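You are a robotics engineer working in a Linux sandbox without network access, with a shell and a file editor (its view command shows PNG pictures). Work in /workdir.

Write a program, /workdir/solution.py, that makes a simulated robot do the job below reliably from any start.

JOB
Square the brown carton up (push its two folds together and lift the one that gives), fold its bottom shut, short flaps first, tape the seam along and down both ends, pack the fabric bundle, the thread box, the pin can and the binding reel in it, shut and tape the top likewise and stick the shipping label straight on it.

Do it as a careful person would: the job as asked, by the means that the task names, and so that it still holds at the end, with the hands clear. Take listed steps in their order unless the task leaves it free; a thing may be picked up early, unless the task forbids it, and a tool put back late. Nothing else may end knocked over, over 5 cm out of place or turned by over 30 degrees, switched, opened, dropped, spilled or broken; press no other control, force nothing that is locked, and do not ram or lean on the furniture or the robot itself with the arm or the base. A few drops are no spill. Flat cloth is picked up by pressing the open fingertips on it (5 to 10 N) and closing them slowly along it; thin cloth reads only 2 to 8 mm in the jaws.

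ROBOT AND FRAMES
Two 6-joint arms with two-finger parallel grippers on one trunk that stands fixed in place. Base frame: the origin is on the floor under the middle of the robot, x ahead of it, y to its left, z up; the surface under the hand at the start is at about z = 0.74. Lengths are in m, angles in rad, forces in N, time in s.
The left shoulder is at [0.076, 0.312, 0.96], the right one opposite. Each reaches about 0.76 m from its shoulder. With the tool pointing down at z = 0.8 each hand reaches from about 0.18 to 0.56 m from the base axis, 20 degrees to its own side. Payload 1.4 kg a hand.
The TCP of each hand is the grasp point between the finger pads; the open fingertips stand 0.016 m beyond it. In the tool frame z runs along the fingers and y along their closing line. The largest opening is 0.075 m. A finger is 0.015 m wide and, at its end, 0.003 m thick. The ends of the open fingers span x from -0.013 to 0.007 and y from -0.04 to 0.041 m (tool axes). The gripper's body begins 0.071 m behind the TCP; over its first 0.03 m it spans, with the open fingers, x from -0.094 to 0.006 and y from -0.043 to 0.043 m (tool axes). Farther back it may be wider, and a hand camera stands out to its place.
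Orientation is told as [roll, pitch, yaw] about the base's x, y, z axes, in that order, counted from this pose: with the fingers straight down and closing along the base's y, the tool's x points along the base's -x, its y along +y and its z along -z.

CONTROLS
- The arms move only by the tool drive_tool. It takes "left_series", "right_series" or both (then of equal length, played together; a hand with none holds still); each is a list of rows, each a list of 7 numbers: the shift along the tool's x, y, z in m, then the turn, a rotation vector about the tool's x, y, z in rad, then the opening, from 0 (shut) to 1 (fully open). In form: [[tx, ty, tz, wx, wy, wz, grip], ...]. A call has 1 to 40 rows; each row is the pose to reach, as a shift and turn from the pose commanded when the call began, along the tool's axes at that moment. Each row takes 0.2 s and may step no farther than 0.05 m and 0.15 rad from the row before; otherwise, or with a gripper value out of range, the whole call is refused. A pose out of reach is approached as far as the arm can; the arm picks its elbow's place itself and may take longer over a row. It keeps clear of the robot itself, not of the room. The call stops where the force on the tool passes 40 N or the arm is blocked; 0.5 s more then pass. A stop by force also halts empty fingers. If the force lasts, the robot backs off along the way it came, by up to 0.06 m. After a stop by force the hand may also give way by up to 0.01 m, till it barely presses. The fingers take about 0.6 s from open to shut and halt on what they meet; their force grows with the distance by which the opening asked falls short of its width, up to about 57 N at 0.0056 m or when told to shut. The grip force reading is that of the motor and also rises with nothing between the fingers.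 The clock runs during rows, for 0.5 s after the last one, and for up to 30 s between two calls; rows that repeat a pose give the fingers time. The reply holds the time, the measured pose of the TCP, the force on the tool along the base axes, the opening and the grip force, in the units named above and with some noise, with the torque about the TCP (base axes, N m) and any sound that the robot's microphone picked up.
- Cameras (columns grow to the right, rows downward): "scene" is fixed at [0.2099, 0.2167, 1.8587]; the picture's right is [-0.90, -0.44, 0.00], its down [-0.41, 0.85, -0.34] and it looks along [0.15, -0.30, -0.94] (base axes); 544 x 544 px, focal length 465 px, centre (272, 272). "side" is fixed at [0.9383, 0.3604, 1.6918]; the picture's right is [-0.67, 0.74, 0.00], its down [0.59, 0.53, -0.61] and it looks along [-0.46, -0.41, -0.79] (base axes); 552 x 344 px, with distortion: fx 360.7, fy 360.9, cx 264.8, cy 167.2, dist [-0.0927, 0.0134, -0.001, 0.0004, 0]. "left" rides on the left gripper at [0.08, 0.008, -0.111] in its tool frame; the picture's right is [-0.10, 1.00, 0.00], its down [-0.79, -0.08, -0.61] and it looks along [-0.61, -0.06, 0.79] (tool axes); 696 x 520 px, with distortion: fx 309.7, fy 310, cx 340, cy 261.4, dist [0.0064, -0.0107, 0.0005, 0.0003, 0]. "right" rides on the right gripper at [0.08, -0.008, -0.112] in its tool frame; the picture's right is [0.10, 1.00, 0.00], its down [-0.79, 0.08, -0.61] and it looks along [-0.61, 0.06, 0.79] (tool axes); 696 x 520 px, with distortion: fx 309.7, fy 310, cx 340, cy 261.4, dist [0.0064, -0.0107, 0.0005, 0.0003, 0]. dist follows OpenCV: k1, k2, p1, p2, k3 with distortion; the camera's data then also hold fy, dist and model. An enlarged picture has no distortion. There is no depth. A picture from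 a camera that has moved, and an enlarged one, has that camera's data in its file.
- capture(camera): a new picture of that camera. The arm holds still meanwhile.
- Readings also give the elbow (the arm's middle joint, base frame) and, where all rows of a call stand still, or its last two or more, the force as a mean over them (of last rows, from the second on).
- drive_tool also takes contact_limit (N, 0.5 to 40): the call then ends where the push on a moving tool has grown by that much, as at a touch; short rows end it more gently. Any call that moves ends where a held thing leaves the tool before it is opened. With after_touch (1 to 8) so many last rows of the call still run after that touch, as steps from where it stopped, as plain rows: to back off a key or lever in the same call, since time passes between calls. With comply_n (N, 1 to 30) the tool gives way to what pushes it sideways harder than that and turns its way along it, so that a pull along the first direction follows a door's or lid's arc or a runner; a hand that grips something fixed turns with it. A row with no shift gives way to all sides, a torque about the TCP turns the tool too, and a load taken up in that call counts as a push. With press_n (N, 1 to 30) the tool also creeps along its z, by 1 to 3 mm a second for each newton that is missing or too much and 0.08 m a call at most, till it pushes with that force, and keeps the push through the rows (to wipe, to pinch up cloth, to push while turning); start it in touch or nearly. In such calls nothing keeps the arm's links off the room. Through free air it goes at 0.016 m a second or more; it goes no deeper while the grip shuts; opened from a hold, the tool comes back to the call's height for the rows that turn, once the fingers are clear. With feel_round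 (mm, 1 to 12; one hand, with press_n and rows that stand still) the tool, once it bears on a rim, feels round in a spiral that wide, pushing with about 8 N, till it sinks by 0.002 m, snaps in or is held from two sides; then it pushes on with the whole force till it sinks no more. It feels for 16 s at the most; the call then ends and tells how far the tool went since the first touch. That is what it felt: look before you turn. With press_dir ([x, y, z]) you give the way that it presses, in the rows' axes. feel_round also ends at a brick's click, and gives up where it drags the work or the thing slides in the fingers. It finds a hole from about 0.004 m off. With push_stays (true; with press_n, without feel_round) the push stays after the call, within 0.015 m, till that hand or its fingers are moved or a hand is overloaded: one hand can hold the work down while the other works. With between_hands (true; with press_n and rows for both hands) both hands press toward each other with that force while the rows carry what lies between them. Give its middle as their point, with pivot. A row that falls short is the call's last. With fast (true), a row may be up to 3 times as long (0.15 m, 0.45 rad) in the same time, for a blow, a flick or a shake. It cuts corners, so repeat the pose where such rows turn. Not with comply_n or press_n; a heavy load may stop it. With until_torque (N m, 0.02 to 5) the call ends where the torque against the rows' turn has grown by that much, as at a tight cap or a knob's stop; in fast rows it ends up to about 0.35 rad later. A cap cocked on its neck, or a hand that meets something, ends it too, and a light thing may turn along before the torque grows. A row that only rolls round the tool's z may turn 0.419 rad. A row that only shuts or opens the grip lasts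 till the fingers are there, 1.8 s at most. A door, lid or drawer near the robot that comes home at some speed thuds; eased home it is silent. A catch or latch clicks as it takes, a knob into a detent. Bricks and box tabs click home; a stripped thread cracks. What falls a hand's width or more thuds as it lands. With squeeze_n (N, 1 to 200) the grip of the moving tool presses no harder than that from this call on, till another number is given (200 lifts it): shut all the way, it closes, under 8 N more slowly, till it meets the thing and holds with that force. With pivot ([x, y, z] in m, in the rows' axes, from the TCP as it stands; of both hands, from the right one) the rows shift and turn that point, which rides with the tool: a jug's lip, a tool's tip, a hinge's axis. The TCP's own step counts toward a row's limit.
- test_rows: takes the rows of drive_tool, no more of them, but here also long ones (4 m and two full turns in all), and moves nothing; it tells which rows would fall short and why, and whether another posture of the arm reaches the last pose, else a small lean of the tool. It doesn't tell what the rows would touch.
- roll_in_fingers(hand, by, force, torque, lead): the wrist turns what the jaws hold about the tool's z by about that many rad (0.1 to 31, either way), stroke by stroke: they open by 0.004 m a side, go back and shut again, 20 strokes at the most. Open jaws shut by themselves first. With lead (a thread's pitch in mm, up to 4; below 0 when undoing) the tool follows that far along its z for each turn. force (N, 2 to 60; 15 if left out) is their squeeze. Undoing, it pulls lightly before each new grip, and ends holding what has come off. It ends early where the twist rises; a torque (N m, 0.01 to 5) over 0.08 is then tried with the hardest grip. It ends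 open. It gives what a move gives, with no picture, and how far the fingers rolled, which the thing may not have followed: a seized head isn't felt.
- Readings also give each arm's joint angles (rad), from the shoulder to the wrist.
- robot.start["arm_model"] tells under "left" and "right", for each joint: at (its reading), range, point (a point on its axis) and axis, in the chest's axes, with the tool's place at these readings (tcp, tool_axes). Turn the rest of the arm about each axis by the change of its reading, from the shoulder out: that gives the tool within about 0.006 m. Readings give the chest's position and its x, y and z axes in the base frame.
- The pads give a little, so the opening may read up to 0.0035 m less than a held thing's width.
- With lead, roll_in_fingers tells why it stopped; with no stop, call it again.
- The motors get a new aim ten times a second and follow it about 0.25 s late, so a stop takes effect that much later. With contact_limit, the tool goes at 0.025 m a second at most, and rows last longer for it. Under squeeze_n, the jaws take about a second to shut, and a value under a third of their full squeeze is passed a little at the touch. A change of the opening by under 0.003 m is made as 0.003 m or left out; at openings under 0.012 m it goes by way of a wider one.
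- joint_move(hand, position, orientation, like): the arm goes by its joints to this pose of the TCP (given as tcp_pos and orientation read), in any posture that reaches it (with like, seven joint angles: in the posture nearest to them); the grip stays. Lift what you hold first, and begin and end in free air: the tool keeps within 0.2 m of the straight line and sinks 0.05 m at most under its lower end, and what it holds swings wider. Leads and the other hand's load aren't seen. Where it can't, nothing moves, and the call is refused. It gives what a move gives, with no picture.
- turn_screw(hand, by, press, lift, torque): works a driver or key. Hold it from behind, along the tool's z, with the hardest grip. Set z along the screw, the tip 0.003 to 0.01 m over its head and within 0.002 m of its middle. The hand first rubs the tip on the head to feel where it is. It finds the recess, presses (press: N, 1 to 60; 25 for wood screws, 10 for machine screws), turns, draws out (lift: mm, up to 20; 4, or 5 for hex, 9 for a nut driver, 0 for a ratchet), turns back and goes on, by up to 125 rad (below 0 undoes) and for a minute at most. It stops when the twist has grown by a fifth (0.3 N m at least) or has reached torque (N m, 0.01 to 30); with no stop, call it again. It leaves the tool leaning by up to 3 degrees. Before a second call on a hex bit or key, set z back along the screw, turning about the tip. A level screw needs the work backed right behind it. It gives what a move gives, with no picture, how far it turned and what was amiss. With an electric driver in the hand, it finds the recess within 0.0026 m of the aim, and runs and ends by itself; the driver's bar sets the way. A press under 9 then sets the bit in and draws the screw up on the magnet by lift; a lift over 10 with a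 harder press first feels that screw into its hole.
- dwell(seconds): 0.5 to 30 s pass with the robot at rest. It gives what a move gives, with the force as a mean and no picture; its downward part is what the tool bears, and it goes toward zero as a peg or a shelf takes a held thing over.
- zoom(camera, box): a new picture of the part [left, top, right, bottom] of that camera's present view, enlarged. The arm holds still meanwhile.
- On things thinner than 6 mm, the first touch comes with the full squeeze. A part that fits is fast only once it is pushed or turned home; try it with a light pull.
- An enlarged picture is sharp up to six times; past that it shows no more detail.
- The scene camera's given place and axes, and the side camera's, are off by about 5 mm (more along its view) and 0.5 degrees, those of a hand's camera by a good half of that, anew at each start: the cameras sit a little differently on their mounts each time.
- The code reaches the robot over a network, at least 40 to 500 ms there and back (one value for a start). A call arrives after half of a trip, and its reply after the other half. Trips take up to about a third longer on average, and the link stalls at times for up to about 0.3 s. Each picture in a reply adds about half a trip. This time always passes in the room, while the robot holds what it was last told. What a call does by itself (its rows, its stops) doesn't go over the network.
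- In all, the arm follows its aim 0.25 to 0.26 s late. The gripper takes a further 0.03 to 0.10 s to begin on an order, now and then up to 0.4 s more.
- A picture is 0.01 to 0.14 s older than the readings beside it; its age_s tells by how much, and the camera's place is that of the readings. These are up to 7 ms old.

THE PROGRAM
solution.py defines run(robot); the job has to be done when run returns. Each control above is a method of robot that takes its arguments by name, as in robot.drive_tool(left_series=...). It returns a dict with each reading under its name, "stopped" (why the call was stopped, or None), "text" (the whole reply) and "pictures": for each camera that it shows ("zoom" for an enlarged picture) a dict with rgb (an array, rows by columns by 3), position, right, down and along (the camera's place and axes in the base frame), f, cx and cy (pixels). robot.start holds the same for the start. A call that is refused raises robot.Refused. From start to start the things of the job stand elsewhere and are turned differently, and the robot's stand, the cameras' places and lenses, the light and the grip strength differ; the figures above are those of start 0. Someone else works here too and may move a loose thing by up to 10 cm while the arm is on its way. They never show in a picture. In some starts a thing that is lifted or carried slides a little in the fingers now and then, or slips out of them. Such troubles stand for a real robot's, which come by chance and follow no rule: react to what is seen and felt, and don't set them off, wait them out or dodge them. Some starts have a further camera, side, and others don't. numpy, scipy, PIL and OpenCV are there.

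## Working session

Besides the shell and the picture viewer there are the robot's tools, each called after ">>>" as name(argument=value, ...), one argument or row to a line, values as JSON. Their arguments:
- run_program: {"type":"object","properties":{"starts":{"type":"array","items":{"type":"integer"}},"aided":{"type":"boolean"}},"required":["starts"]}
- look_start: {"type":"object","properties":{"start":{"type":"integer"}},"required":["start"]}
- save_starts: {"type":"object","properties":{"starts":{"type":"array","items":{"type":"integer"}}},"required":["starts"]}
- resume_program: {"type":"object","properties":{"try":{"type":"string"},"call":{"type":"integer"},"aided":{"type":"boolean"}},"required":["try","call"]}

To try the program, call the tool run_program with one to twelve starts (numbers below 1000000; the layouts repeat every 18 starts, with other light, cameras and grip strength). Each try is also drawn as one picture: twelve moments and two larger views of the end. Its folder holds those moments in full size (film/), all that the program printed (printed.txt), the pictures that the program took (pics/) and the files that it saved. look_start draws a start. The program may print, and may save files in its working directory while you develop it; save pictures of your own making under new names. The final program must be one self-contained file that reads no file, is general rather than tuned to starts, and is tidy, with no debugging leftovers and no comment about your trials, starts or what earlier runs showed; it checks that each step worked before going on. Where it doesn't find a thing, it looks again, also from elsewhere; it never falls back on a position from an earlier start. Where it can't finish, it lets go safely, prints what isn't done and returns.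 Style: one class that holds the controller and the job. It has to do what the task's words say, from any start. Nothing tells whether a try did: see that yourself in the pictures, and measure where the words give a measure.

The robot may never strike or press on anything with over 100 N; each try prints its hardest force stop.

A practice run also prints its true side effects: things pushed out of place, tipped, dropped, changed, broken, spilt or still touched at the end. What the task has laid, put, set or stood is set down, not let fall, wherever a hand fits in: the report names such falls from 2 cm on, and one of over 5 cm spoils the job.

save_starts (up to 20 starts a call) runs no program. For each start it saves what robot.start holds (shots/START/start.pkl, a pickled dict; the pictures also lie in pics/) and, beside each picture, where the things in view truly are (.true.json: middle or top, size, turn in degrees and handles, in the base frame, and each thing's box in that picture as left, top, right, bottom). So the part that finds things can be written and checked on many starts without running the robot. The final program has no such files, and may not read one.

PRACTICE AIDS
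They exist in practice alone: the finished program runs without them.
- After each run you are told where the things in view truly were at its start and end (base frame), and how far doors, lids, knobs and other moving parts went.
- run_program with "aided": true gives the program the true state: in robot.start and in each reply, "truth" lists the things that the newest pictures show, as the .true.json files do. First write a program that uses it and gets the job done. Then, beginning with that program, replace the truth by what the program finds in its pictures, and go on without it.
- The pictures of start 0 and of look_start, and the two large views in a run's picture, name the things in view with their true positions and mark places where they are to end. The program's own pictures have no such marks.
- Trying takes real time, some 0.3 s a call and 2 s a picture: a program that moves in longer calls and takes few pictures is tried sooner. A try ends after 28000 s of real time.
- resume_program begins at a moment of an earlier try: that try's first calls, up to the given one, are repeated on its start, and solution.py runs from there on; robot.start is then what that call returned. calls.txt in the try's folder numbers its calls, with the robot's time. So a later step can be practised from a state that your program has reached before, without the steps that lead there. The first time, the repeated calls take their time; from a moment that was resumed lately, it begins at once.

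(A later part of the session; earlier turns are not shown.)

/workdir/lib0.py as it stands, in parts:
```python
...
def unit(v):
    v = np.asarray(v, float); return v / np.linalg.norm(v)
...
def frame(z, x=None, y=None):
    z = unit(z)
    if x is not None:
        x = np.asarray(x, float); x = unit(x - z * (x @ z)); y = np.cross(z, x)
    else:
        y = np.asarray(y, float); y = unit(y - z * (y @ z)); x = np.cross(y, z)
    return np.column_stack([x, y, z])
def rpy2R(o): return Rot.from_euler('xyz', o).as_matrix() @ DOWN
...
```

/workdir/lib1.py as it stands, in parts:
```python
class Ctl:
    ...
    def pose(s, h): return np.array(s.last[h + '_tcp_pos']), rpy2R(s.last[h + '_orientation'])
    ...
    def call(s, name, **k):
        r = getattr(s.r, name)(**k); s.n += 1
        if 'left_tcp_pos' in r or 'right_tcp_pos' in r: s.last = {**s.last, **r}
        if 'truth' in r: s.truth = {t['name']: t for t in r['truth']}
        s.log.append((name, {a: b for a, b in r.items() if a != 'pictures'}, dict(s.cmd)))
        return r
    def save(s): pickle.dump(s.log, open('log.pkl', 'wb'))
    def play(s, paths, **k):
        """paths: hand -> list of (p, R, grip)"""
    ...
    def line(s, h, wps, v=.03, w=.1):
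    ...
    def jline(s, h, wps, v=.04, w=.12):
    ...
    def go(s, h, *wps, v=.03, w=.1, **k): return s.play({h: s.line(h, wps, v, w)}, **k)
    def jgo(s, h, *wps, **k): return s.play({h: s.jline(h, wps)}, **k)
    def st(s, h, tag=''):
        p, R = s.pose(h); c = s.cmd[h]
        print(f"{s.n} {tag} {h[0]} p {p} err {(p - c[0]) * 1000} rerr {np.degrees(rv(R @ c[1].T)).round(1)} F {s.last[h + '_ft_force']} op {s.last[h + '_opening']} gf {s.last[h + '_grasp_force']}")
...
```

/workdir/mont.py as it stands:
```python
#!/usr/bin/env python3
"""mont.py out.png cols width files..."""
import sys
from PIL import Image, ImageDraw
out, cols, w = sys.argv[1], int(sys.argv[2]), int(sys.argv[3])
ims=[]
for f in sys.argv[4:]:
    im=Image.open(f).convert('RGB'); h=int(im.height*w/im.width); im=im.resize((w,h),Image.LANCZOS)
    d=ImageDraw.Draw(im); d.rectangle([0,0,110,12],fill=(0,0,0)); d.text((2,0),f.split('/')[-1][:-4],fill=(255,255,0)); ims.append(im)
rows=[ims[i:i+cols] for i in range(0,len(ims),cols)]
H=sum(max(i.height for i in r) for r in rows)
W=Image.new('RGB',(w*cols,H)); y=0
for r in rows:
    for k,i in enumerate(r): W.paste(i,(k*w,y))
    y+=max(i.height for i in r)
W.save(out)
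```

>>> run_program(
  starts=[9],
  aided=true,
)

```text
start 9: the program ran to its end; ended at 30 s after 19 calls; force stops 0; side effects: none; picture: runs/003_start9/film.png
truly, at the start (base frame, m): brown carton middle [0.456, 0.074, 0.742], turned -90.0 degrees; fabric bundle middle [0.356, 0.354, 0.756], turned -99.0 degrees; brown carton inside top [0.418, 0.074, 0.821], turned -90.0 degrees; thread box middle [0.44, 0.332, 0.755], turned 73.0 degrees; pin can middle [0.331, -0.262, 0.753], turned -1.0 degrees; binding reel middle [0.333, -0.344, 0.757], turned -143.0 degrees; shipping label middle [0.543, 0.277, 0.815], turned -90.0 degrees; brown carton back bottom flap middle [0.374, -0.082, 0.751], turned to 0.0 degrees (shut 90.0, open 0.0); brown carton back wall middle [0.457, -0.082, 0.751], turned to 178.0 degrees (shut 90.0, open 0.0); brown carton front bottom flap middle [0.373, 0.074, 0.742], turned to 0.0 degrees (shut 90.0, open 0.0); brown carton left bottom flap middle [0.376, 0.097, 0.748], turned to 0.0 degrees (shut 90.0, open 0.0); brown carton back top flap middle [0.541, -0.081, 0.751], turned to 0.0 degrees (shut 90.0, open 0.0); brown carton left wall middle [0.456, 0.098, 0.748], turned to 2.0 degrees (shut 90.0, open 0.0); brown carton front top flap middle [0.539, 0.075, 0.742], turned to 0.0 degrees (shut 90.0, open 0.0); brown carton left top flap middle [0.535, 0.098, 0.748], turned to 0.0 degrees (shut 90.0, open 0.0); red tape gun middle [0.588, -0.299, 0.769], turned 10.0 degrees
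truly, at the end (base frame, m): brown carton middle [0.456, 0.074, 0.742], turned -90.0 degrees; fabric bundle middle [0.356, 0.354, 0.756], turned -99.0 degrees; brown carton inside top [0.418, 0.074, 0.821], turned -90.0 degrees; thread box middle [0.436, 0.415, 0.755], turned 74.0 degrees; pin can middle [0.331, -0.262, 0.753], turned -1.0 degrees; binding reel middle [0.333, -0.344, 0.757], turned -143.0 degrees; shipping label middle [0.543, 0.277, 0.815], turned -90.0 degrees; brown carton left bottom flap middle [0.376, 0.097, 0.748], turned to 0.0 degrees (shut 90.0, open 0.0); brown carton left wall middle [0.456, 0.098, 0.748], turned to 2.0 degrees (shut 90.0, open 0.0); label feeder middle [0.569, 0.277, 0.777], turned -90.0 degrees; brown carton front bottom flap middle [0.373, 0.074, 0.742], turned to 0.0 degrees (shut 90.0, open 0.0); brown carton left top flap middle [0.535, 0.098, 0.748], turned to 0.0 degrees (shut 90.0, open 0.0); brown carton front top flap middle [0.539, 0.075, 0.742], turned to 0.0 degrees (shut 90.0, open 0.0); red tape gun middle [0.589, -0.316, 0.769], turned 1.0 degrees; brown carton back wall middle [0.457, -0.082, 0.751], turned to 178.0 degrees (shut 90.0, open 0.0); brown carton back bottom flap middle [0.374, -0.082, 0.751], turned to 0.0 degrees (shut 90.0, open 0.0)
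truly, parts that move: brown carton back bottom flap turns from 90 (shut) to 0 (open) degrees: 0 at the start, 0 to 0 on the way, 0 at the end; brown carton back wall turns from 90 (shut) to 0 (open) degrees: 178 at the start, 178 to 178 on the way, 178 at the end; brown carton front bottom flap turns from 90 (shut) to 0 (open) degrees: 0 at the start, 0 to 0 on the way, 0 at the end; brown carton left bottom flap turns from 90 (shut) to 0 (open) degrees: 0 at the start, 0 to 0 on the way, 0 at the end; brown carton back top flap turns from 90 (shut) to 0 (open) degrees: 0 at the start, 0 to 0 on the way, 0 at the end; brown carton left wall turns from 90 (shut) to 0 (open) degrees: 2 at the start, 2 to 2 on the way, 2 at the end; brown carton front top flap turns from 90 (shut) to 0 (open) degrees: 0 at the start, 0 to 0 on the way, 0 at the end; brown carton left top flap turns from 90 (shut) to 0 (open) degrees: 0 at the start, 0 to 0 on the way, 0 at the end
clock: 2.0
left_tcp_pos: [0.2854, 0.5669, 0.9563]
left_orientation: [0.014, 0.0, 0.004]
left_ft_force: [0.5, 0.5, 0.3]
left_ft_torque: [-0.03, -0.01, -0.03]
left_opening: 0.075
left_grasp_force: 0.0
left_joint angles: [-0.777, 0.407, 0.0, 1.428, 1.297, 1.581, -0.773]
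left_elbow: [0.1489, 0.3871, 1.2019]
right_tcp_pos: [0.4489, -0.2999, 0.9231]
right_orientation: [0.0, -0.011, -0.004]
right_ft_force: [-7.3, 0.4, -1.6]
right_ft_torque: [0.01, -0.07, -0.08]
right_opening: 0.075
right_grasp_force: 0.1
right_joint angles: [0.0, 0.642, 0.0, 1.199, 1.29, 1.571, 0.003]
right_elbow: [0.2379, -0.3001, 1.1709]
right joints allow a turn about the tool's z of: [2.094, -2.094]
chest position: [-0.0001, -0.0, 0.9599]
chest axes: [[1.0, 0.0, 0.0], [0.0, 1.0, 0.0], [0.0, 0.0, 1.0]]
dict_keys(['stopped', 'text', 'clock', 'left_tcp_pos', 'left_orientation', 'left_ft_force', 'left_ft_torque', 'left_opening', 'left_grasp_force', 'left_joint angles', 'left_elbow', 'right_tcp_pos', 'right_orientation', 'right_ft_force', 'right_ft_torque', 'right_opening', 'right_grasp_force', 'right_joint angles', 'right_elbow', "right joints allow a turn about the tool's z of", 'chest position', 'chest axes', 'truth', 'pictures']) dict_keys([])
1  r p [ 0.4489 -0.2999  0.9231] err [-1.1  0.1  3.1] rerr [-0.  -0.6 -0.2] F [-7.3, 0.4, -1.6] op 0.075 gf 0.1
   WARN unreachable right -0.355 [0.     1.303  0.2402 1.8899 1.5708 0.    ]
3  r p [ 0.5488 -0.301   0.8578] err [-0.358  -1.      3.8039] rerr [-0.  -0.7 -0.2] F [-10.2, 1.8, 1.2] op 0.075 gf 0.1
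5  r p [ 0.6395 -0.2003  0.8373] err [-0.5 -0.3  7.3] rerr [ 0.2 -0.4  0.5] F [-10.2, -1.1, 1.0] op 0.075 gf 0.1
7  r p [ 0.702  -0.2243  0.8163] err [ 2.   5.7 16.3] rerr [ 1.  -1.2  0.9] F [-0.8, -0.9, 0.4] op 0.075 gf 0.1
9  r p [ 0.653  -0.3904  0.8318] err [ 3.  -0.4 11.8] rerr [ 0.2 -0.9  0.2] F [-5.6, -0.4, 3.3] op 0.075 gf 0.0
11  r p [ 0.5483 -0.411   0.7938] err [-1.7 -1.  -6.2] rerr [ 0.   0.9 -0.4] F [7.8, -0.8, -1.9] op 0.075 gf 0.0
13  r p [ 0.4982 -0.449   0.9711] err [-1.8  1.  -8.9] rerr [ 0.1  0.8 -0.4] F [0.2, 0.9, -4.0] op 0.075 gf 0.1
14  l p [0.4212 0.2782 0.8467] err [ 1.2 -1.8  6.7] rerr [-0.3 -0.6 -0.3] F [0.1, 0.9, 2.3] op 0.075 gf 0.1
16  l p [0.4127 0.2419 0.8063] err [2.7 1.9 6.3] rerr [-0.1 -0.6  0.1] F [-0.1, 0.3, 2.2] op 0.075 gf 0.0
```

```bash
cd /workdir; R=$(ls -d runs/* | tail -1); ls $R $R/pics | grep -v json | tr '\n' ' '; cat $R/calls.txt | tail -3
```

```text
runs/003_start9: calls.txt film film.png log.pkl pics printed.txt solution.py  runs/003_start9/pics: 000_left.png 000_right.png 000_scene.png 000_side.png 002_right.png 004_right.png 007_right.png 009_right.png 012_right.png 014_right.png 018_left.png 020_left.png 021_zoom.png 022_zoom.png 17 29.0 s capture
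18 29.2 s zoom
19 29.4 s zoom
```

```bash
cd /workdir; P=runs/003_start9/pics; ./mont.py v/a.png 2 696 $P/002_right.png $P/004_right.png $P/007_right.png $P/009_right.png $P/012_right.png $P/014_right.png; ./mont.py v/b.png 2 600 $P/018_left.png $P/020_left.png $P/02[12]_zoom.png
```

```text
(no output)
```

View /workdir/v/a.png

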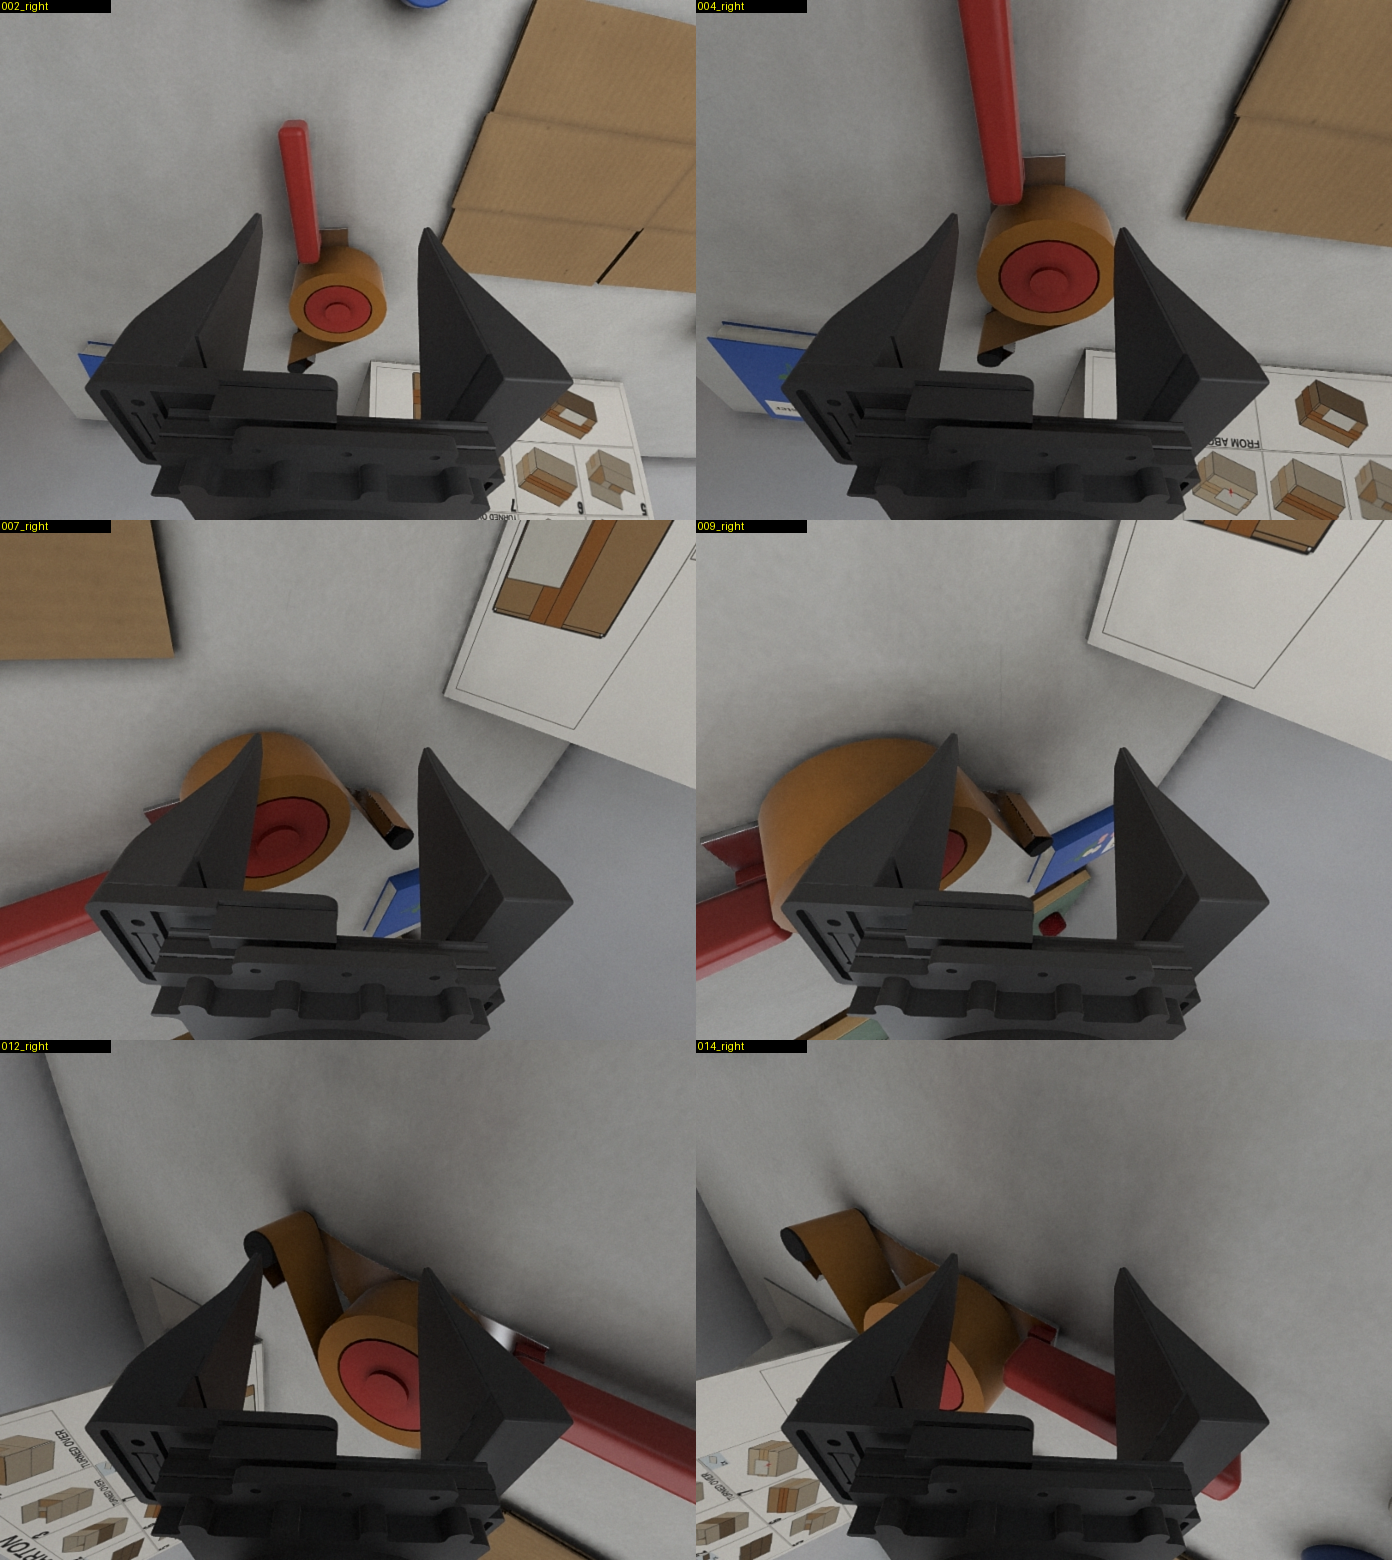

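View /workdir/v/b.png

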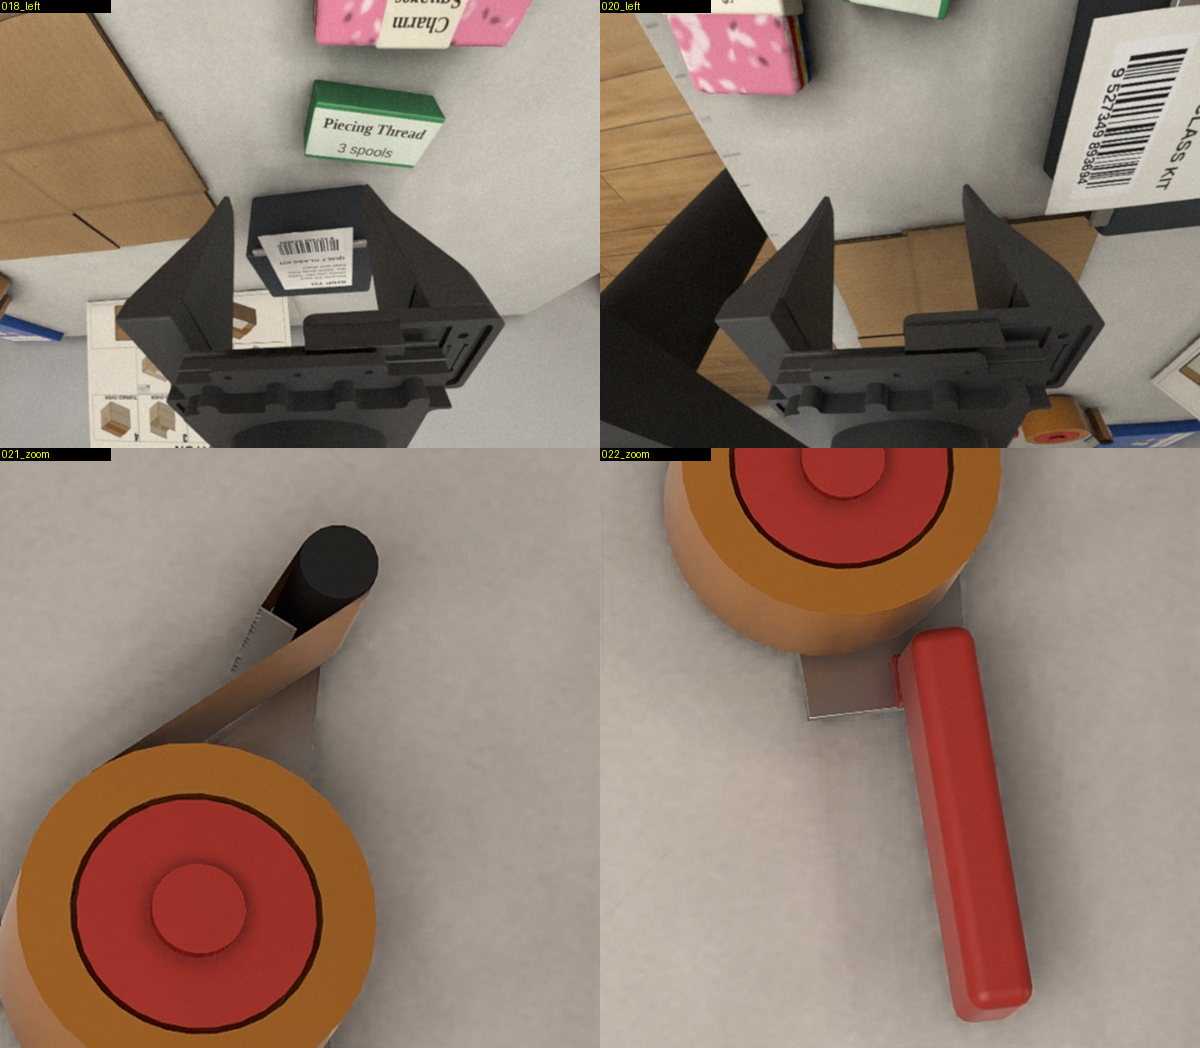

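```bash
cd /workdir; cat > cam.py <<'EOF'
import numpy as np, json, cv2
from lib0 import *
def load(path):
    c=json.load(open(path+'.json')); c['rgb']=cv2.imread(path+'.png')[:,:,::-1].copy(); return c
def cR(c): return np.array([c['right'],c['down'],c['along']],float)
def proj(c,P):
    P=np.atleast_2d(P); v=(P-c['position'])@cR(c).T; x=v[:,:2]/v[:,2:]
    if 'dist' in c:
        k1,k2,p1,p2,k3=c['dist']; r2=(x**2).sum(1,keepdims=True); x=x*(1+k1*r2+k2*r2**2)
    return x*[c['f'],c.get('fy',c['f'])]+[c['cx'],c['cy']]
def back(c,uv,z):
    uv=np.atleast_2d(np.array(uv,float)); x=(uv-[c['cx'],c['cy']])/[c['f'],c.get('fy',c['f'])]
    d=np.c_[x,np.ones(len(x))]@cR(c); t=(z-c['position'][2])/d[:,2]
    return c['position']+d*t[:,None]
EOF
python3 -c "
from cam import *
c=load('runs/002_start9/pics/006_zoom')
print('roller top',back(c,[[190,44],[175,44],[205,44]],.794))
print('roll top',back(c,[[161,185],[93,185],[229,185]],.794))
print('handle',back(c,[[215,249],[265,404],[204,254],[229,250]],.783))
c=load('runs/003_start9/pics/021_zoom');s=544/600
f=lambda a:(np.array(a)-[0,448])*s
print('roller',back(c,f([[339,562],[300,562],[378,562]]),.794))
print('blade',back(c,f([[263,607],[296,629]]),.794))
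print('roll',back(c,f([[197,913],[17,913],[376,913],[197,743]]),.794))
c=load('runs/003_start9/pics/022_zoom')
f=lambda a:(np.array(a)-[600,448])*s
print('handle',back(c,f([[915,635],[972,630],[972,1005],[1031,1000]]),.783))
print('plate',back(c,f([[808,719],[899,709]]),.743))
import pickle
ims=[]
for n in ['002_right','018_left','007_right','020_left']:
    c=load('runs/003_start9/pics/'+n); im=c['rgb'][:,:,::-1].copy()
    for x in (.335,.413,.5,.578):
        p=proj(c,[[x,y,.752] for y in np.linspace(-.184,.176,30)]); cv2.polylines(im,[p.astype(np.int32)],False,(0,255,0))
    for y in (-.184,.02,.176):
        p=proj(c,[[x,y,.752] for x in np.linspace(.335,.578,30)]); cv2.polylines(im,[p.astype(np.int32)],False,(0,255,0))
    h=n.split('_')[1]; 
    ims.append(im)
cv2.imwrite('v/a.png',cv2.resize(np.vstack([np.hstack(ims[:2]),np.hstack(ims[2:])]),None,fx=.75,fy=.75,interpolation=cv2.INTER_AREA))
"
```

```text
roller top [[ 0.7384 -0.3252  0.794 ]
 [ 0.7397 -0.3133  0.794 ]
 [ 0.7371 -0.3372  0.794 ]]
roll top [[ 0.6234 -0.2859  0.794 ]
 [ 0.6291 -0.2327  0.794 ]
 [ 0.6177 -0.3392  0.794 ]]
handle [[ 0.5701 -0.3234  0.783 ]
 [ 0.4427 -0.344   0.783 ]
 [ 0.567  -0.3142  0.783 ]
 [ 0.5681 -0.3342  0.783 ]]
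roller [[ 0.7342 -0.3683  0.794 ]
 [ 0.7355 -0.3564  0.794 ]
 [ 0.7329 -0.3802  0.794 ]]
blade [[ 0.7221 -0.3431  0.794 ]
 [ 0.714  -0.3521  0.794 ]]
roll [[ 0.6271 -0.3093  0.794 ]
 [ 0.6328 -0.2554  0.794 ]
 [ 0.6214 -0.3628  0.794 ]
 [ 0.6807 -0.3168  0.794 ]]
handle [[ 0.567  -0.3278  0.783 ]
 [ 0.5667 -0.3473  0.783 ]
 [ 0.4388 -0.3283  0.783 ]
 [ 0.4384 -0.348   0.783 ]]
plate [[ 0.5519 -0.296   0.743 ]
 [ 0.5521 -0.3281  0.743 ]]<string>:21: RuntimeWarning: invalid value encountered in cast
<string>:23: RuntimeWarning: invalid value encountered in cast
```

View /workdir/v/a.png

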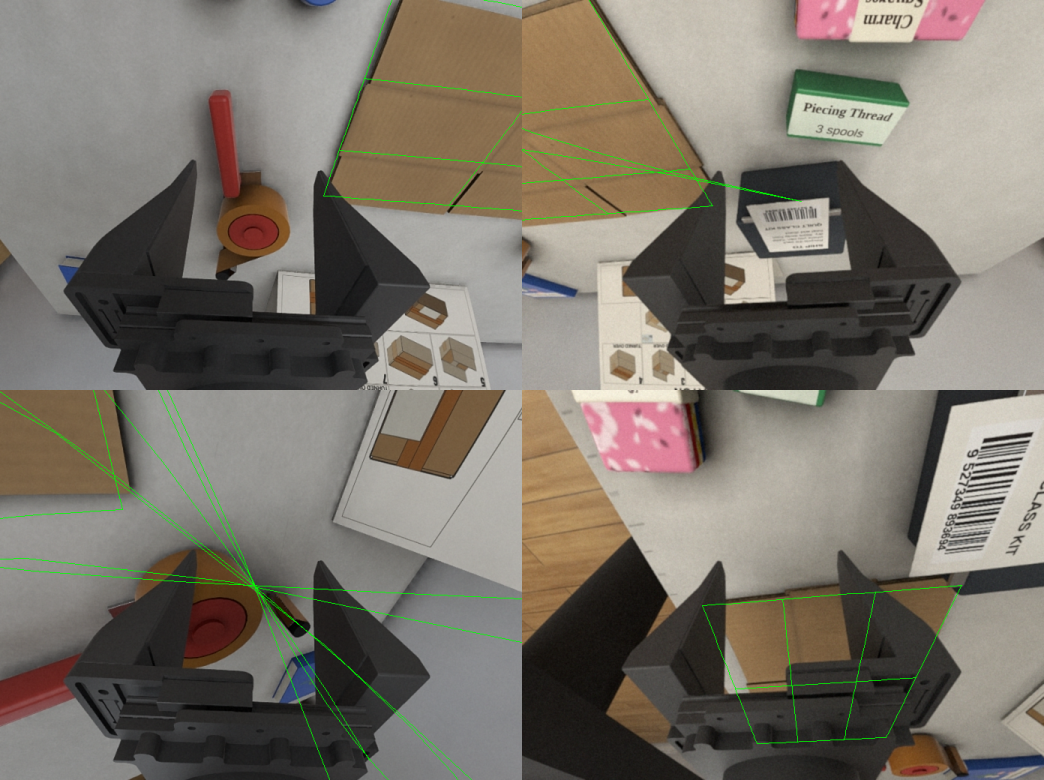

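```bash
cd /workdir
cat >> lib1.py <<'EOF'
def T(c, tag='', cap=None):
    if cap: c.call('capture', camera=cap)
    t = c.truth; b = t.get('brown carton', {})
    print(c.n, tag, 'C', b.get('centre'), b.get('yaw'), b.get('tilt'), ' '.join(''.join(w[0] for w in n.split()[2:]) + f"={v['now']:.0f}" for n, v in sorted(t.items()) if 'now' in v))
EOF
cat > e2.py <<'EOF'
def run(robot):
    c = Ctl(robot)
    RR = frame([0.15,0.15,-1], y=[1,0,0]); RL = frame([0.1,-0.35,-1], x=[-1,0,0])
    x=.456
    c.play({'right': c.jline('right', [([x,-.205,.85], RR, .6), ([x,-.205,.775], RR, .6)]), 'left': c.jline('left', [([x,.205,.87], RL, 0), ([x,.205,.775], RL, 0)])})
    c.st('left'); c.st('right')
    for z in (.765,.755,.750,.745):
        c.play({'right': c.line('right', [([x,-.205,z],)]), 'left': c.line('left', [([x,.205,z],)])}); c.st('left'); c.st('right')
    for d in (.19,.18,.175):
        c.play({'right': c.line('right', [([x,-d-.005,.753],)],v=.005), 'left': c.line('left', [([x,d-.003,.75],)],v=.005)}); c.st('left'); c.st('right'); T(c)
    T(c,'','scene')
    for a in np.radians([5,10,20,30,45,60,75,90]):
        c.go('right', ([x,-.0275-.156*np.cos(a)+.005,.753+.156*np.sin(a)],), v=.008); c.st('right'); T(c,'','side')
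    c.save()
EOF
cat lib0.py lib1.py e2.py > solution.py
```

```text
(no output)
```

>>> run_program(
  starts=[9],
  aided=true,
)

```text
start 9: the program ran to its end; ended at 25 s after 25 calls; force stops 0; side effects: wr label feed is still touched; picture: runs/004_start9/film.png
truly, at the start (base frame, m): brown carton middle [0.456, 0.074, 0.742], turned -90.0 degrees; fabric bundle middle [0.356, 0.354, 0.756], turned -99.0 degrees; brown carton inside top [0.418, 0.074, 0.821], turned -90.0 degrees; thread box middle [0.44, 0.332, 0.755], turned 73.0 degrees; pin can middle [0.331, -0.262, 0.753], turned -1.0 degrees; binding reel middle [0.333, -0.344, 0.757], turned -143.0 degrees; shipping label middle [0.543, 0.277, 0.815], turned -90.0 degrees; brown carton back bottom flap middle [0.374, -0.082, 0.751], turned to 0.0 degrees (shut 90.0, open 0.0); brown carton back wall middle [0.457, -0.082, 0.751], turned to 178.0 degrees (shut 90.0, open 0.0); brown carton front bottom flap middle [0.373, 0.074, 0.742], turned to 0.0 degrees (shut 90.0, open 0.0); brown carton left bottom flap middle [0.376, 0.097, 0.748], turned to 0.0 degrees (shut 90.0, open 0.0); brown carton back top flap middle [0.541, -0.081, 0.751], turned to 0.0 degrees (shut 90.0, open 0.0); brown carton left wall middle [0.456, 0.098, 0.748], turned to 2.0 degrees (shut 90.0, open 0.0); brown carton front top flap middle [0.539, 0.075, 0.742], turned to 0.0 degrees (shut 90.0, open 0.0); brown carton left top flap middle [0.535, 0.098, 0.748], turned to 0.0 degrees (shut 90.0, open 0.0); red tape gun middle [0.588, -0.299, 0.769], turned 10.0 degrees
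truly, at the end (base frame, m): brown carton middle [0.454, 0.084, 0.742], turned -89.0 degrees; fabric bundle middle [0.356, 0.354, 0.756], turned -99.0 degrees; brown carton inside top [0.417, 0.083, 0.821], turned -89.0 degrees; thread box middle [0.44, 0.332, 0.755], turned 73.0 degrees; pin can middle [0.331, -0.262, 0.753], turned -1.0 degrees; binding reel middle [0.333, -0.344, 0.757], turned -143.0 degrees; shipping label middle [0.543, 0.277, 0.815], turned -90.0 degrees; brown carton left wall middle [0.454, 0.107, 0.748], turned to 2.0 degrees (shut 90.0, open 0.0); brown carton left top flap middle [0.533, 0.109, 0.748], turned to 0.0 degrees (shut 90.0, open 0.0); label feeder middle [0.569, 0.277, 0.777], turned -90.0 degrees; brown carton left bottom flap middle [0.374, 0.106, 0.748], turned to 0.0 degrees (shut 90.0, open 0.0); brown carton front top flap middle [0.538, 0.085, 0.742], turned to 0.0 degrees (shut 90.0, open 0.0); brown carton back wall middle [0.457, -0.072, 0.751], turned to 178.0 degrees (shut 90.0, open 0.0); brown carton front bottom flap middle [0.371, 0.082, 0.742], turned to 0.0 degrees (shut 90.0, open 0.0); brown carton back bottom flap middle [0.374, -0.074, 0.751], turned to 0.0 degrees (shut 90.0, open 0.0); brown carton back top flap middle [0.541, -0.071, 0.751], turned to 0.0 degrees (shut 90.0, open 0.0)
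truly, parts that move: brown carton back bottom flap turns from 90 (shut) to 0 (open) degrees: 0 at the start, 0 to 0 on the way, 0 at the end; brown carton back wall turns from 90 (shut) to 0 (open) degrees: 178 at the start, 178 to 178 on the way, 178 at the end; brown carton front bottom flap turns from 90 (shut) to 0 (open) degrees: 0 at the start, 0 to 0 on the way, 0 at the end; brown carton left bottom flap turns from 90 (shut) to 0 (open) degrees: 0 at the start, 0 to 0 on the way, 0 at the end; brown carton back top flap turns from 90 (shut) to 0 (open) degrees: 0 at the start, 0 to 0 on the way, 0 at the end; brown carton left wall turns from 90 (shut) to 0 (open) degrees: 2 at the start, 2 to 2 on the way, 2 at the end; brown carton front top flap turns from 90 (shut) to 0 (open) degrees: 0 at the start, 0 to 0 on the way, 0 at the end; brown carton left top flap turns from 90 (shut) to 0 (open) degrees: 0 at the start, 0 to 0 on the way, 0 at the end
.3 -0.4 -0.4] F [-3.4, -4.2, 6.5] op 0.0451 gf 0.0
6  C [0.456, 0.074, 0.742] -90.0 0 bbf=0 btf=0 bw=178 fbf=0 ftf=0 lbf=0 ltf=0 lw=2
7  l p [0.4629 0.2014 0.779 ] err [ 6.9 24.4 29. ] rerr [ 2.4 -0.5  3.1] F [-7.3, 9.7, 15.9] op 0.0 gf 42.7
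7  r p [ 0.4578 -0.2011  0.7614] err [  1.8 -16.1   8.4] rerr [-1.4 -0.1 -0.7] F [-2.2, -6.7, 8.3] op 0.0451 gf 0.1
7  C [0.456, 0.074, 0.742] -90.0 0 bbf=0 btf=0 bw=178 fbf=0 ftf=0 lbf=0 ltf=0 lw=2
8  l p [0.463  0.2005 0.7789] err [ 7.  28.5 28.9] rerr [ 3.2 -0.5  3.5] F [-5.2, 10.4, 16.4] op 0.0 gf 43.8
8  r p [ 0.4579 -0.2004  0.7614] err [  1.9 -20.4   8.4] rerr [-2.2 -0.1 -1. ] F [-2.0, -7.3, 7.9] op 0.0451 gf 0.2
8  C [0.456, 0.074, 0.742] -90.0 0 bbf=0 btf=0 bw=178 fbf=0 ftf=0 lbf=0 ltf=0 lw=2
9  C [0.456, 0.074, 0.742] -90.0 0 bbf=0 btf=0 bw=178 fbf=0 ftf=0 lbf=0 ltf=0 lw=2
10  r p [ 0.454  -0.1819  0.7639] err [-2.     -3.9936 -2.6963] rerr [-1.3  0.1  0.3] F [-1.2, -0.4, -0.4] op 0.0451 gf 0.0
11  C [0.454, 0.084, 0.742] -89.0 0 bbf=0 btf=0 bw=178 fbf=0 ftf=0 lbf=0 ltf=0 lw=2
12  r p [ 0.4514 -0.1808  0.771 ] err [-4.6    -4.67   -9.0891] rerr [-1.1  0.9  0.1] F [-2.4, -1.6, -2.0] op 0.0451 gf 0.0
13  C [0.454, 0.084, 0.742] -89.0 0 bbf=0 btf=0 bw=178 fbf=0 ftf=0 lbf=0 ltf=0 lw=2
14  r p [ 0.4526 -0.1724  0.7969] err [-3.4    -3.308  -9.4551] rerr [-0.9  0.8 -0. ] F [0.4, -0.7, -1.7] op 0.0451 gf 0.0
15  C [0.454, 0.084, 0.742] -89.0 0 bbf=0 btf=0 bw=178 fbf=0 ftf=0 lbf=0 ltf=0 lw=2
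16  r p [ 0.452  -0.1612  0.8211] err [-4.  -3.6 -9.9] rerr [-0.6  0.9  0.1] F [0.6, -0.2, -3.4] op 0.0451 gf 0.0
17  C [0.454, 0.084, 0.742] -89.0 0 bbf=0 btf=0 bw=178 fbf=0 ftf=0 lbf=0 ltf=0 lw=2
18  r p [ 0.4521 -0.1341  0.8538] err [-3.9    -1.2913 -9.5087] rerr [-0.1  1.   0.1] F [-0.3, -0.4, -2.5] op 0.0451 gf 0.1
19  C [0.454, 0.084, 0.742] -89.0 0 bbf=0 btf=0 bw=178 fbf=0 ftf=0 lbf=0 ltf=0 lw=2
20  r p [ 0.4526 -0.1024  0.8792] err [-3.4 -1.9 -8.9] rerr [0.1 1.  0.3] F [-0.6, -0.6, -2.5] op 0.0451 gf 0.0
21  C [0.454, 0.084, 0.742] -89.0 0 bbf=0 btf=0 bw=178 fbf=0 ftf=0 lbf=0 ltf=0 lw=2
22  r p [ 0.4552 -0.0643  0.9075] err [-0.8    -1.4242  3.8156] rerr [ 0.6 -0.2  0.3] F [-5.5, -2.4, -1.9] op 0.0451 gf 0.0
23  C [0.454, 0.084, 0.742] -89.0 0 bbf=0 btf=0 bw=178 fbf=0 ftf=0 lbf=0 ltf=0 lw=2
   WARN unreachable right -0.042
24  r p [ 0.4559 -0.0425  0.9093] err [ -0.1 -20.    0.3] rerr [ 0.5 -0.4  0.4] F [-5.2, -3.4, -2.2] op 0.0451 gf 0.0
25  C [0.454, 0.084, 0.742] -89.0 0 bbf=0 btf=0 bw=178 fbf=0 ftf=0 lbf=0 ltf=0 lw=2
```

```bash
cd /workdir; head -13 runs/004_start9/printed.txt | cut -c1-150
```

```text
1  l p [0.4617 0.2071 0.7815] err [5.7 2.1 6.5] rerr [ 0.5 -0.9 -0.4] F [1.0, -0.3, 1.9] op 0.0 gf 43.2
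1  r p [ 0.4592 -0.2046  0.7789] err [3.2 0.4 3.9] rerr [-0.3 -1.   0.4] F [0.6, 0.7, 1.7] op 0.0451 gf 0.1
2  l p [0.4617 0.2072 0.7805] err [ 5.7  2.2 15.5] rerr [ 0.4 -1.  -0.4] F [-1.3, 0.1, 6.6] op 0.0 gf 44.1
2  r p [ 0.458  -0.2045  0.7672] err [2.  0.5 2.2] rerr [-0.3 -0.8  0.3] F [-0.5, 0.6, 2.3] op 0.0451 gf 0.1
3  l p [0.4619 0.2063 0.7803] err [ 5.9  1.3 25.3] rerr [-0.  -1.  -0.4] F [-1.8, 0.6, 10.4] op 0.0 gf 43.5
3  r p [ 0.458  -0.2046  0.7619] err [2.  0.4 6.9] rerr [-0.2 -0.9  0.3] F [-4.4, -0.7, 6.6] op 0.0451 gf 0.0
4  l p [0.4619 0.2058 0.78  ] err [ 5.9  0.8 30. ] rerr [-0.2 -1.1 -0.3] F [-1.6, 2.0, 14.0] op 0.0 gf 43.2
4  r p [ 0.458  -0.2046  0.7616] err [ 2.   0.4 11.6] rerr [ 0.2 -0.7  0.1] F [-4.1, -0.8, 8.6] op 0.0451 gf 0.2
5  l p [0.4619 0.2055 0.7795] err [ 5.9  0.5 34.5] rerr [-0.4 -1.1 -0.3] F [-3.6, 2.3, 14.4] op 0.0 gf 43.2
5  r p [ 0.4581 -0.2045  0.7614] err [ 2.1  0.5 16.4] rerr [ 0.7 -0.7  0.1] F [-2.1, -1.3, 10.1] op 0.0451 gf 0.1
6  l p [0.4623 0.2027 0.7798] err [ 6.3 15.7 29.8] rerr [ 0.5 -0.6  1.6] F [-5.9, 7.1, 14.5] op 0.0 gf 43.7
6  r p [ 0.4579 -0.2026  0.762 ] err [ 1.9 -7.6  9. ] rerr [ 0.3 -0.4 -0.4] F [-3.4, -4.2, 6.5] op 0.0451 gf 0.0
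6  C [0.456, 0.074, 0.742] -90.0 0 bbf=0 btf=0 bw=178 fbf=0 ftf=0 lbf=0 ltf=0 lw=2
```

View /workdir/runs/004_start9/film.png

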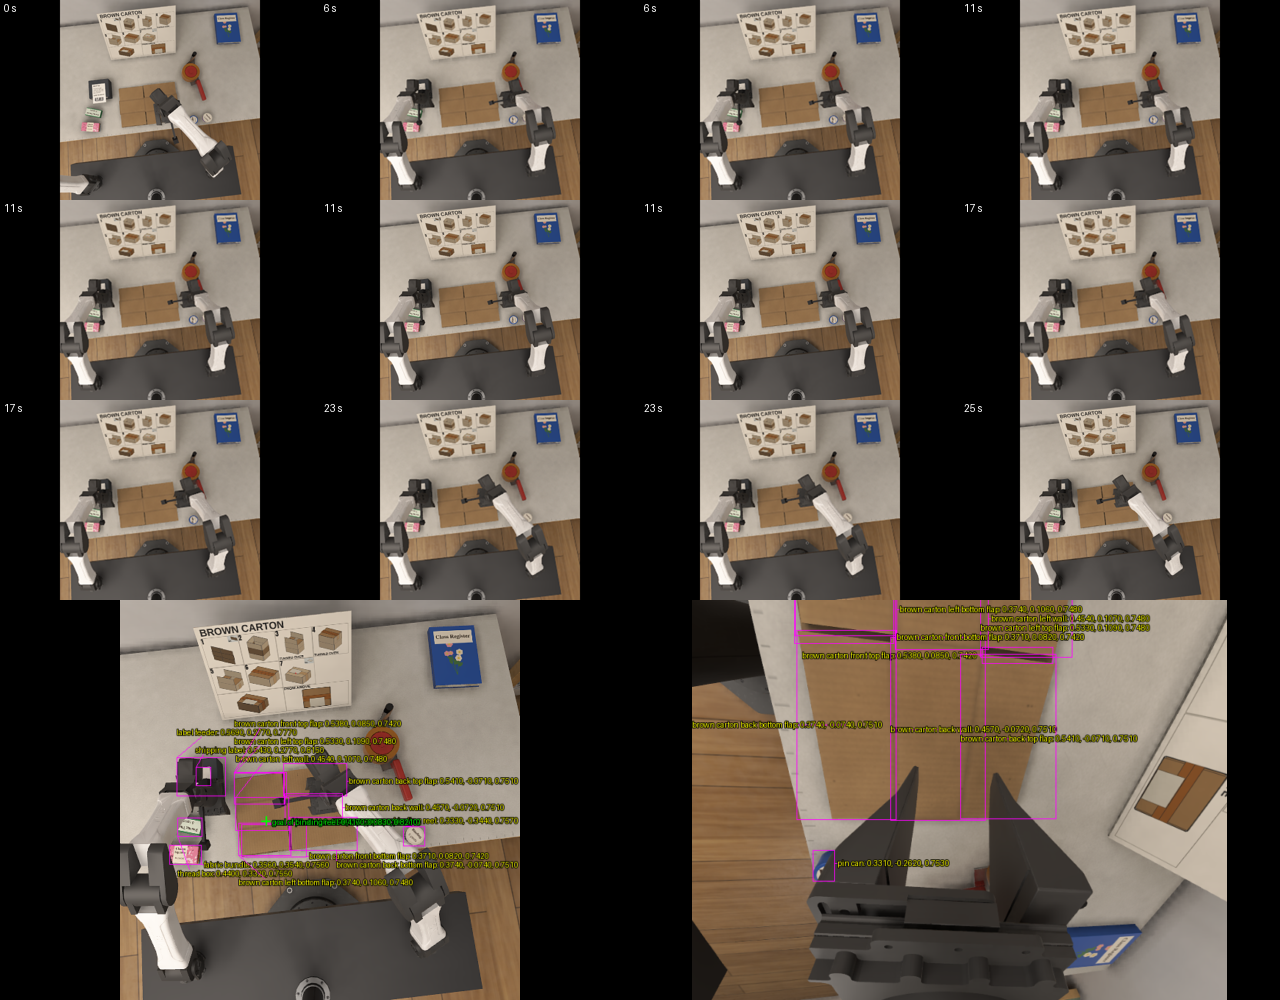

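```bash
cd /workdir; cat > e3.py <<'EOF'
def run(robot):
    c = Ctl(robot)
    S = robot.start['pictures']['scene']
    def shot(h):
        p, R = c.pose(h); m = p + R @ [-.01, 0, -.1]
        v = np.array([S['right'], S['down'], S['along']]) @ (m - S['position'])
        u = v[:2] / v[2] * S['f'] + 272; r = .16 / v[2] * S['f']
        c.call('zoom', camera='scene', box=[int(u[0] - r), int(u[1] - r), int(u[0] + r), int(u[1] + r)]); c.st(h)
    p = np.array([.55, -.12, 1.0])
    d = unit(S['position'] - (p - [.1, 0, 0]))
    z = unit(X - d * (X @ d))
    c.jgo('right', (p, frame(z, x=-d), 1)); shot('right')
    c.go('right', (None, None, 0), (None, None, 0), (None, None, 0), (None, None, 0)); shot('right')
    c.jgo('right', (p, frame(z, y=d), 0)); shot('right')
    c.save()
EOF
cat lib0.py lib1.py e3.py > solution.py
```

```text
(no output)
```

>>> run_program(
  starts=[9],
)

```text
start 9: the program ran to its end; ended at 10 s after 6 calls; force stops 0; side effects: none; picture: runs/005_start9/film.png
truly, at the start (base frame, m): brown carton middle [0.456, 0.074, 0.742], turned -90.0 degrees; fabric bundle middle [0.356, 0.354, 0.756], turned -99.0 degrees; brown carton inside top [0.418, 0.074, 0.821], turned -90.0 degrees; thread box middle [0.44, 0.332, 0.755], turned 73.0 degrees; pin can middle [0.331, -0.262, 0.753], turned -1.0 degrees; binding reel middle [0.333, -0.344, 0.757], turned -143.0 degrees; shipping label middle [0.543, 0.277, 0.815], turned -90.0 degrees; brown carton back bottom flap middle [0.374, -0.082, 0.751], turned to 0.0 degrees (shut 90.0, open 0.0); brown carton back wall middle [0.457, -0.082, 0.751], turned to 178.0 degrees (shut 90.0, open 0.0); brown carton front bottom flap middle [0.373, 0.074, 0.742], turned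 to 0.0 degrees (shut 90.0, open 0.0); brown carton left bottom flap middle [0.376, 0.097, 0.748], turned to 0.0 degrees (shut 90.0, open 0.0); brown carton back top flap middle [0.541, -0.081, 0.751], turned to 0.0 degrees (shut 90.0, open 0.0); brown carton left wall middle [0.456, 0.098, 0.748], turned to 2.0 degrees (shut 90.0, open 0.0); brown carton front top flap middle [0.539, 0.075, 0.742], turned to 0.0 degrees (shut 90.0, open 0.0); brown carton left top flap middle [0.535, 0.098, 0.748], turned to 0.0 degrees (shut 90.0, open 0.0); red tape gun middle [0.588, -0.299, 0.769], turned 10.0 degrees
truly, at the end (base frame, m): brown carton middle [0.456, 0.074, 0.742], turned -90.0 degrees; fabric bundle middle [0.356, 0.354, 0.756], turned -99.0 degrees; brown carton inside top [0.418, 0.074, 0.821], turned -90.0 degrees; thread box middle [0.44, 0.332, 0.755], turned 73.0 degrees; pin can middle [0.331, -0.262, 0.753], turned -1.0 degrees; binding reel middle [0.333, -0.344, 0.757], turned -143.0 degrees; shipping label middle [0.543, 0.277, 0.815], turned -90.0 degrees; brown carton back top flap middle [0.541, -0.081, 0.751], turned to 0.0 degrees (shut 90.0, open 0.0); brown carton back wall middle [0.457, -0.082, 0.751], turned to 178.0 degrees (shut 90.0, open 0.0); red tape gun middle [0.588, -0.299, 0.769], turned 10.0 degrees; brown carton back bottom flap middle [0.374, -0.082, 0.751], turned to 0.0 degrees (shut 90.0, open 0.0); brown carton front top flap middle [0.539, 0.075, 0.742], turned to 0.0 degrees (shut 90.0, open 0.0); brown carton left top flap middle [0.535, 0.098, 0.748], turned to 0.0 degrees (shut 90.0, open 0.0); brown carton left wall middle [0.456, 0.098, 0.748], turned to 2.0 degrees (shut 90.0, open 0.0); brown carton front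 bottom flap middle [0.373, 0.074, 0.742], turned to 0.0 degrees (shut 90.0, open 0.0); leaflet middle [0.87, -0.001, 0.873], turned -90.0 degrees
truly, parts that move: brown carton back bottom flap turns from 90 (shut) to 0 (open) degrees: 0 at the start, 0 to 0 on the way, 0 at the end; brown carton back wall turns from 90 (shut) to 0 (open) degrees: 178 at the start, 178 to 178 on the way, 178 at the end; brown carton front bottom flap turns from 90 (shut) to 0 (open) degrees: 0 at the start, 0 to 0 on the way, 0 at the end; brown carton left bottom flap turns from 90 (shut) to 0 (open) degrees: 0 at the start, 0 to 0 on the way, 0 at the end; brown carton back top flap turns from 90 (shut) to 0 (open) degrees: 0 at the start, 0 to 0 on the way, 0 at the end; brown carton left wall turns from 90 (shut) to 0 (open) degrees: 2 at the start, 2 to 2 on the way, 2 at the end; brown carton front top flap turns from 90 (shut) to 0 (open) degrees: 0 at the start, 0 to 0 on the way, 0 at the end; brown carton left top flap turns from 90 (shut) to 0 (open) degrees: 0 at the start, 0 to 0 on the way, 0 at the end
2  r p [ 0.5508 -0.1155  1.0056] err [0.8 4.5 5.6] rerr [ 0.4 -0.1  0.9] F [4.0, 2.9, 0.3] op 0.075 gf 0.1
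4  r p [ 0.5503 -0.1171  1.0067] err [0.3 2.9 6.7] rerr [ 0.4 -0.5  0.4] F [0.1, 0.0, 1.2] op 0.0 gf 44.7
   WARN unreachable right -0.037 [ 0.3877  0.599   2.3202 -1.5719  1.9351  1.4177]
6  r p [ 0.5527 -0.119   0.9955] err [1.2238 0.3971 4.3855] rerr [-0.  -0.2 -0.3] F [0.2, 0.7, 1.3] op 0.0 gf 44.9
```

```bash
cd /workdir; cat > t.py <<'EOF'
from cam import *
import glob,pickle
R_=sorted(glob.glob('runs/*'))[-1]
log=pickle.load(open(R_+'/log.pkl','rb'))
poses=[l[1] for l in log if l[0]=='drive_tool']
ims=[]
for k,f in enumerate(sorted(glob.glob(R_+'/pics/*zoom.png'))):
    c=load(f[:-4]); r=poses[k]; p=np.array(r['right_tcp_pos']);R=rpy2R(r['right_orientation'])
    g=np.mgrid[-.14:.14:560j,-.26:.04:600j]
    P=np.stack([0*g[0]-.03,g[0],g[1]],-1) if k<2 else np.stack([g[0],0*g[0],g[1]],-1)
    uv=proj(c,P.reshape(-1,3)@R.T+p).reshape(560,600,2).astype(np.float32)
    im=cv2.remap(c['rgb'][:,:,::-1],uv[...,0],uv[...,1],cv2.INTER_LINEAR)
    im=(255*(im/255.)**.6).astype(np.uint8)
    for i in range(0,600,40): cv2.line(im,(i,0),(i,560),(0,200,0) if i!=520 else (0,0,255),1)
    for i in range(0,560,40): cv2.line(im,(0,i),(600,i),(0,200,0) if i!=280 else (0,0,255),1)
    ims.append(im)
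cv2.imwrite('v/a.png',np.hstack(ims))
EOF
python3 t.py
```

```text
(no output)
```

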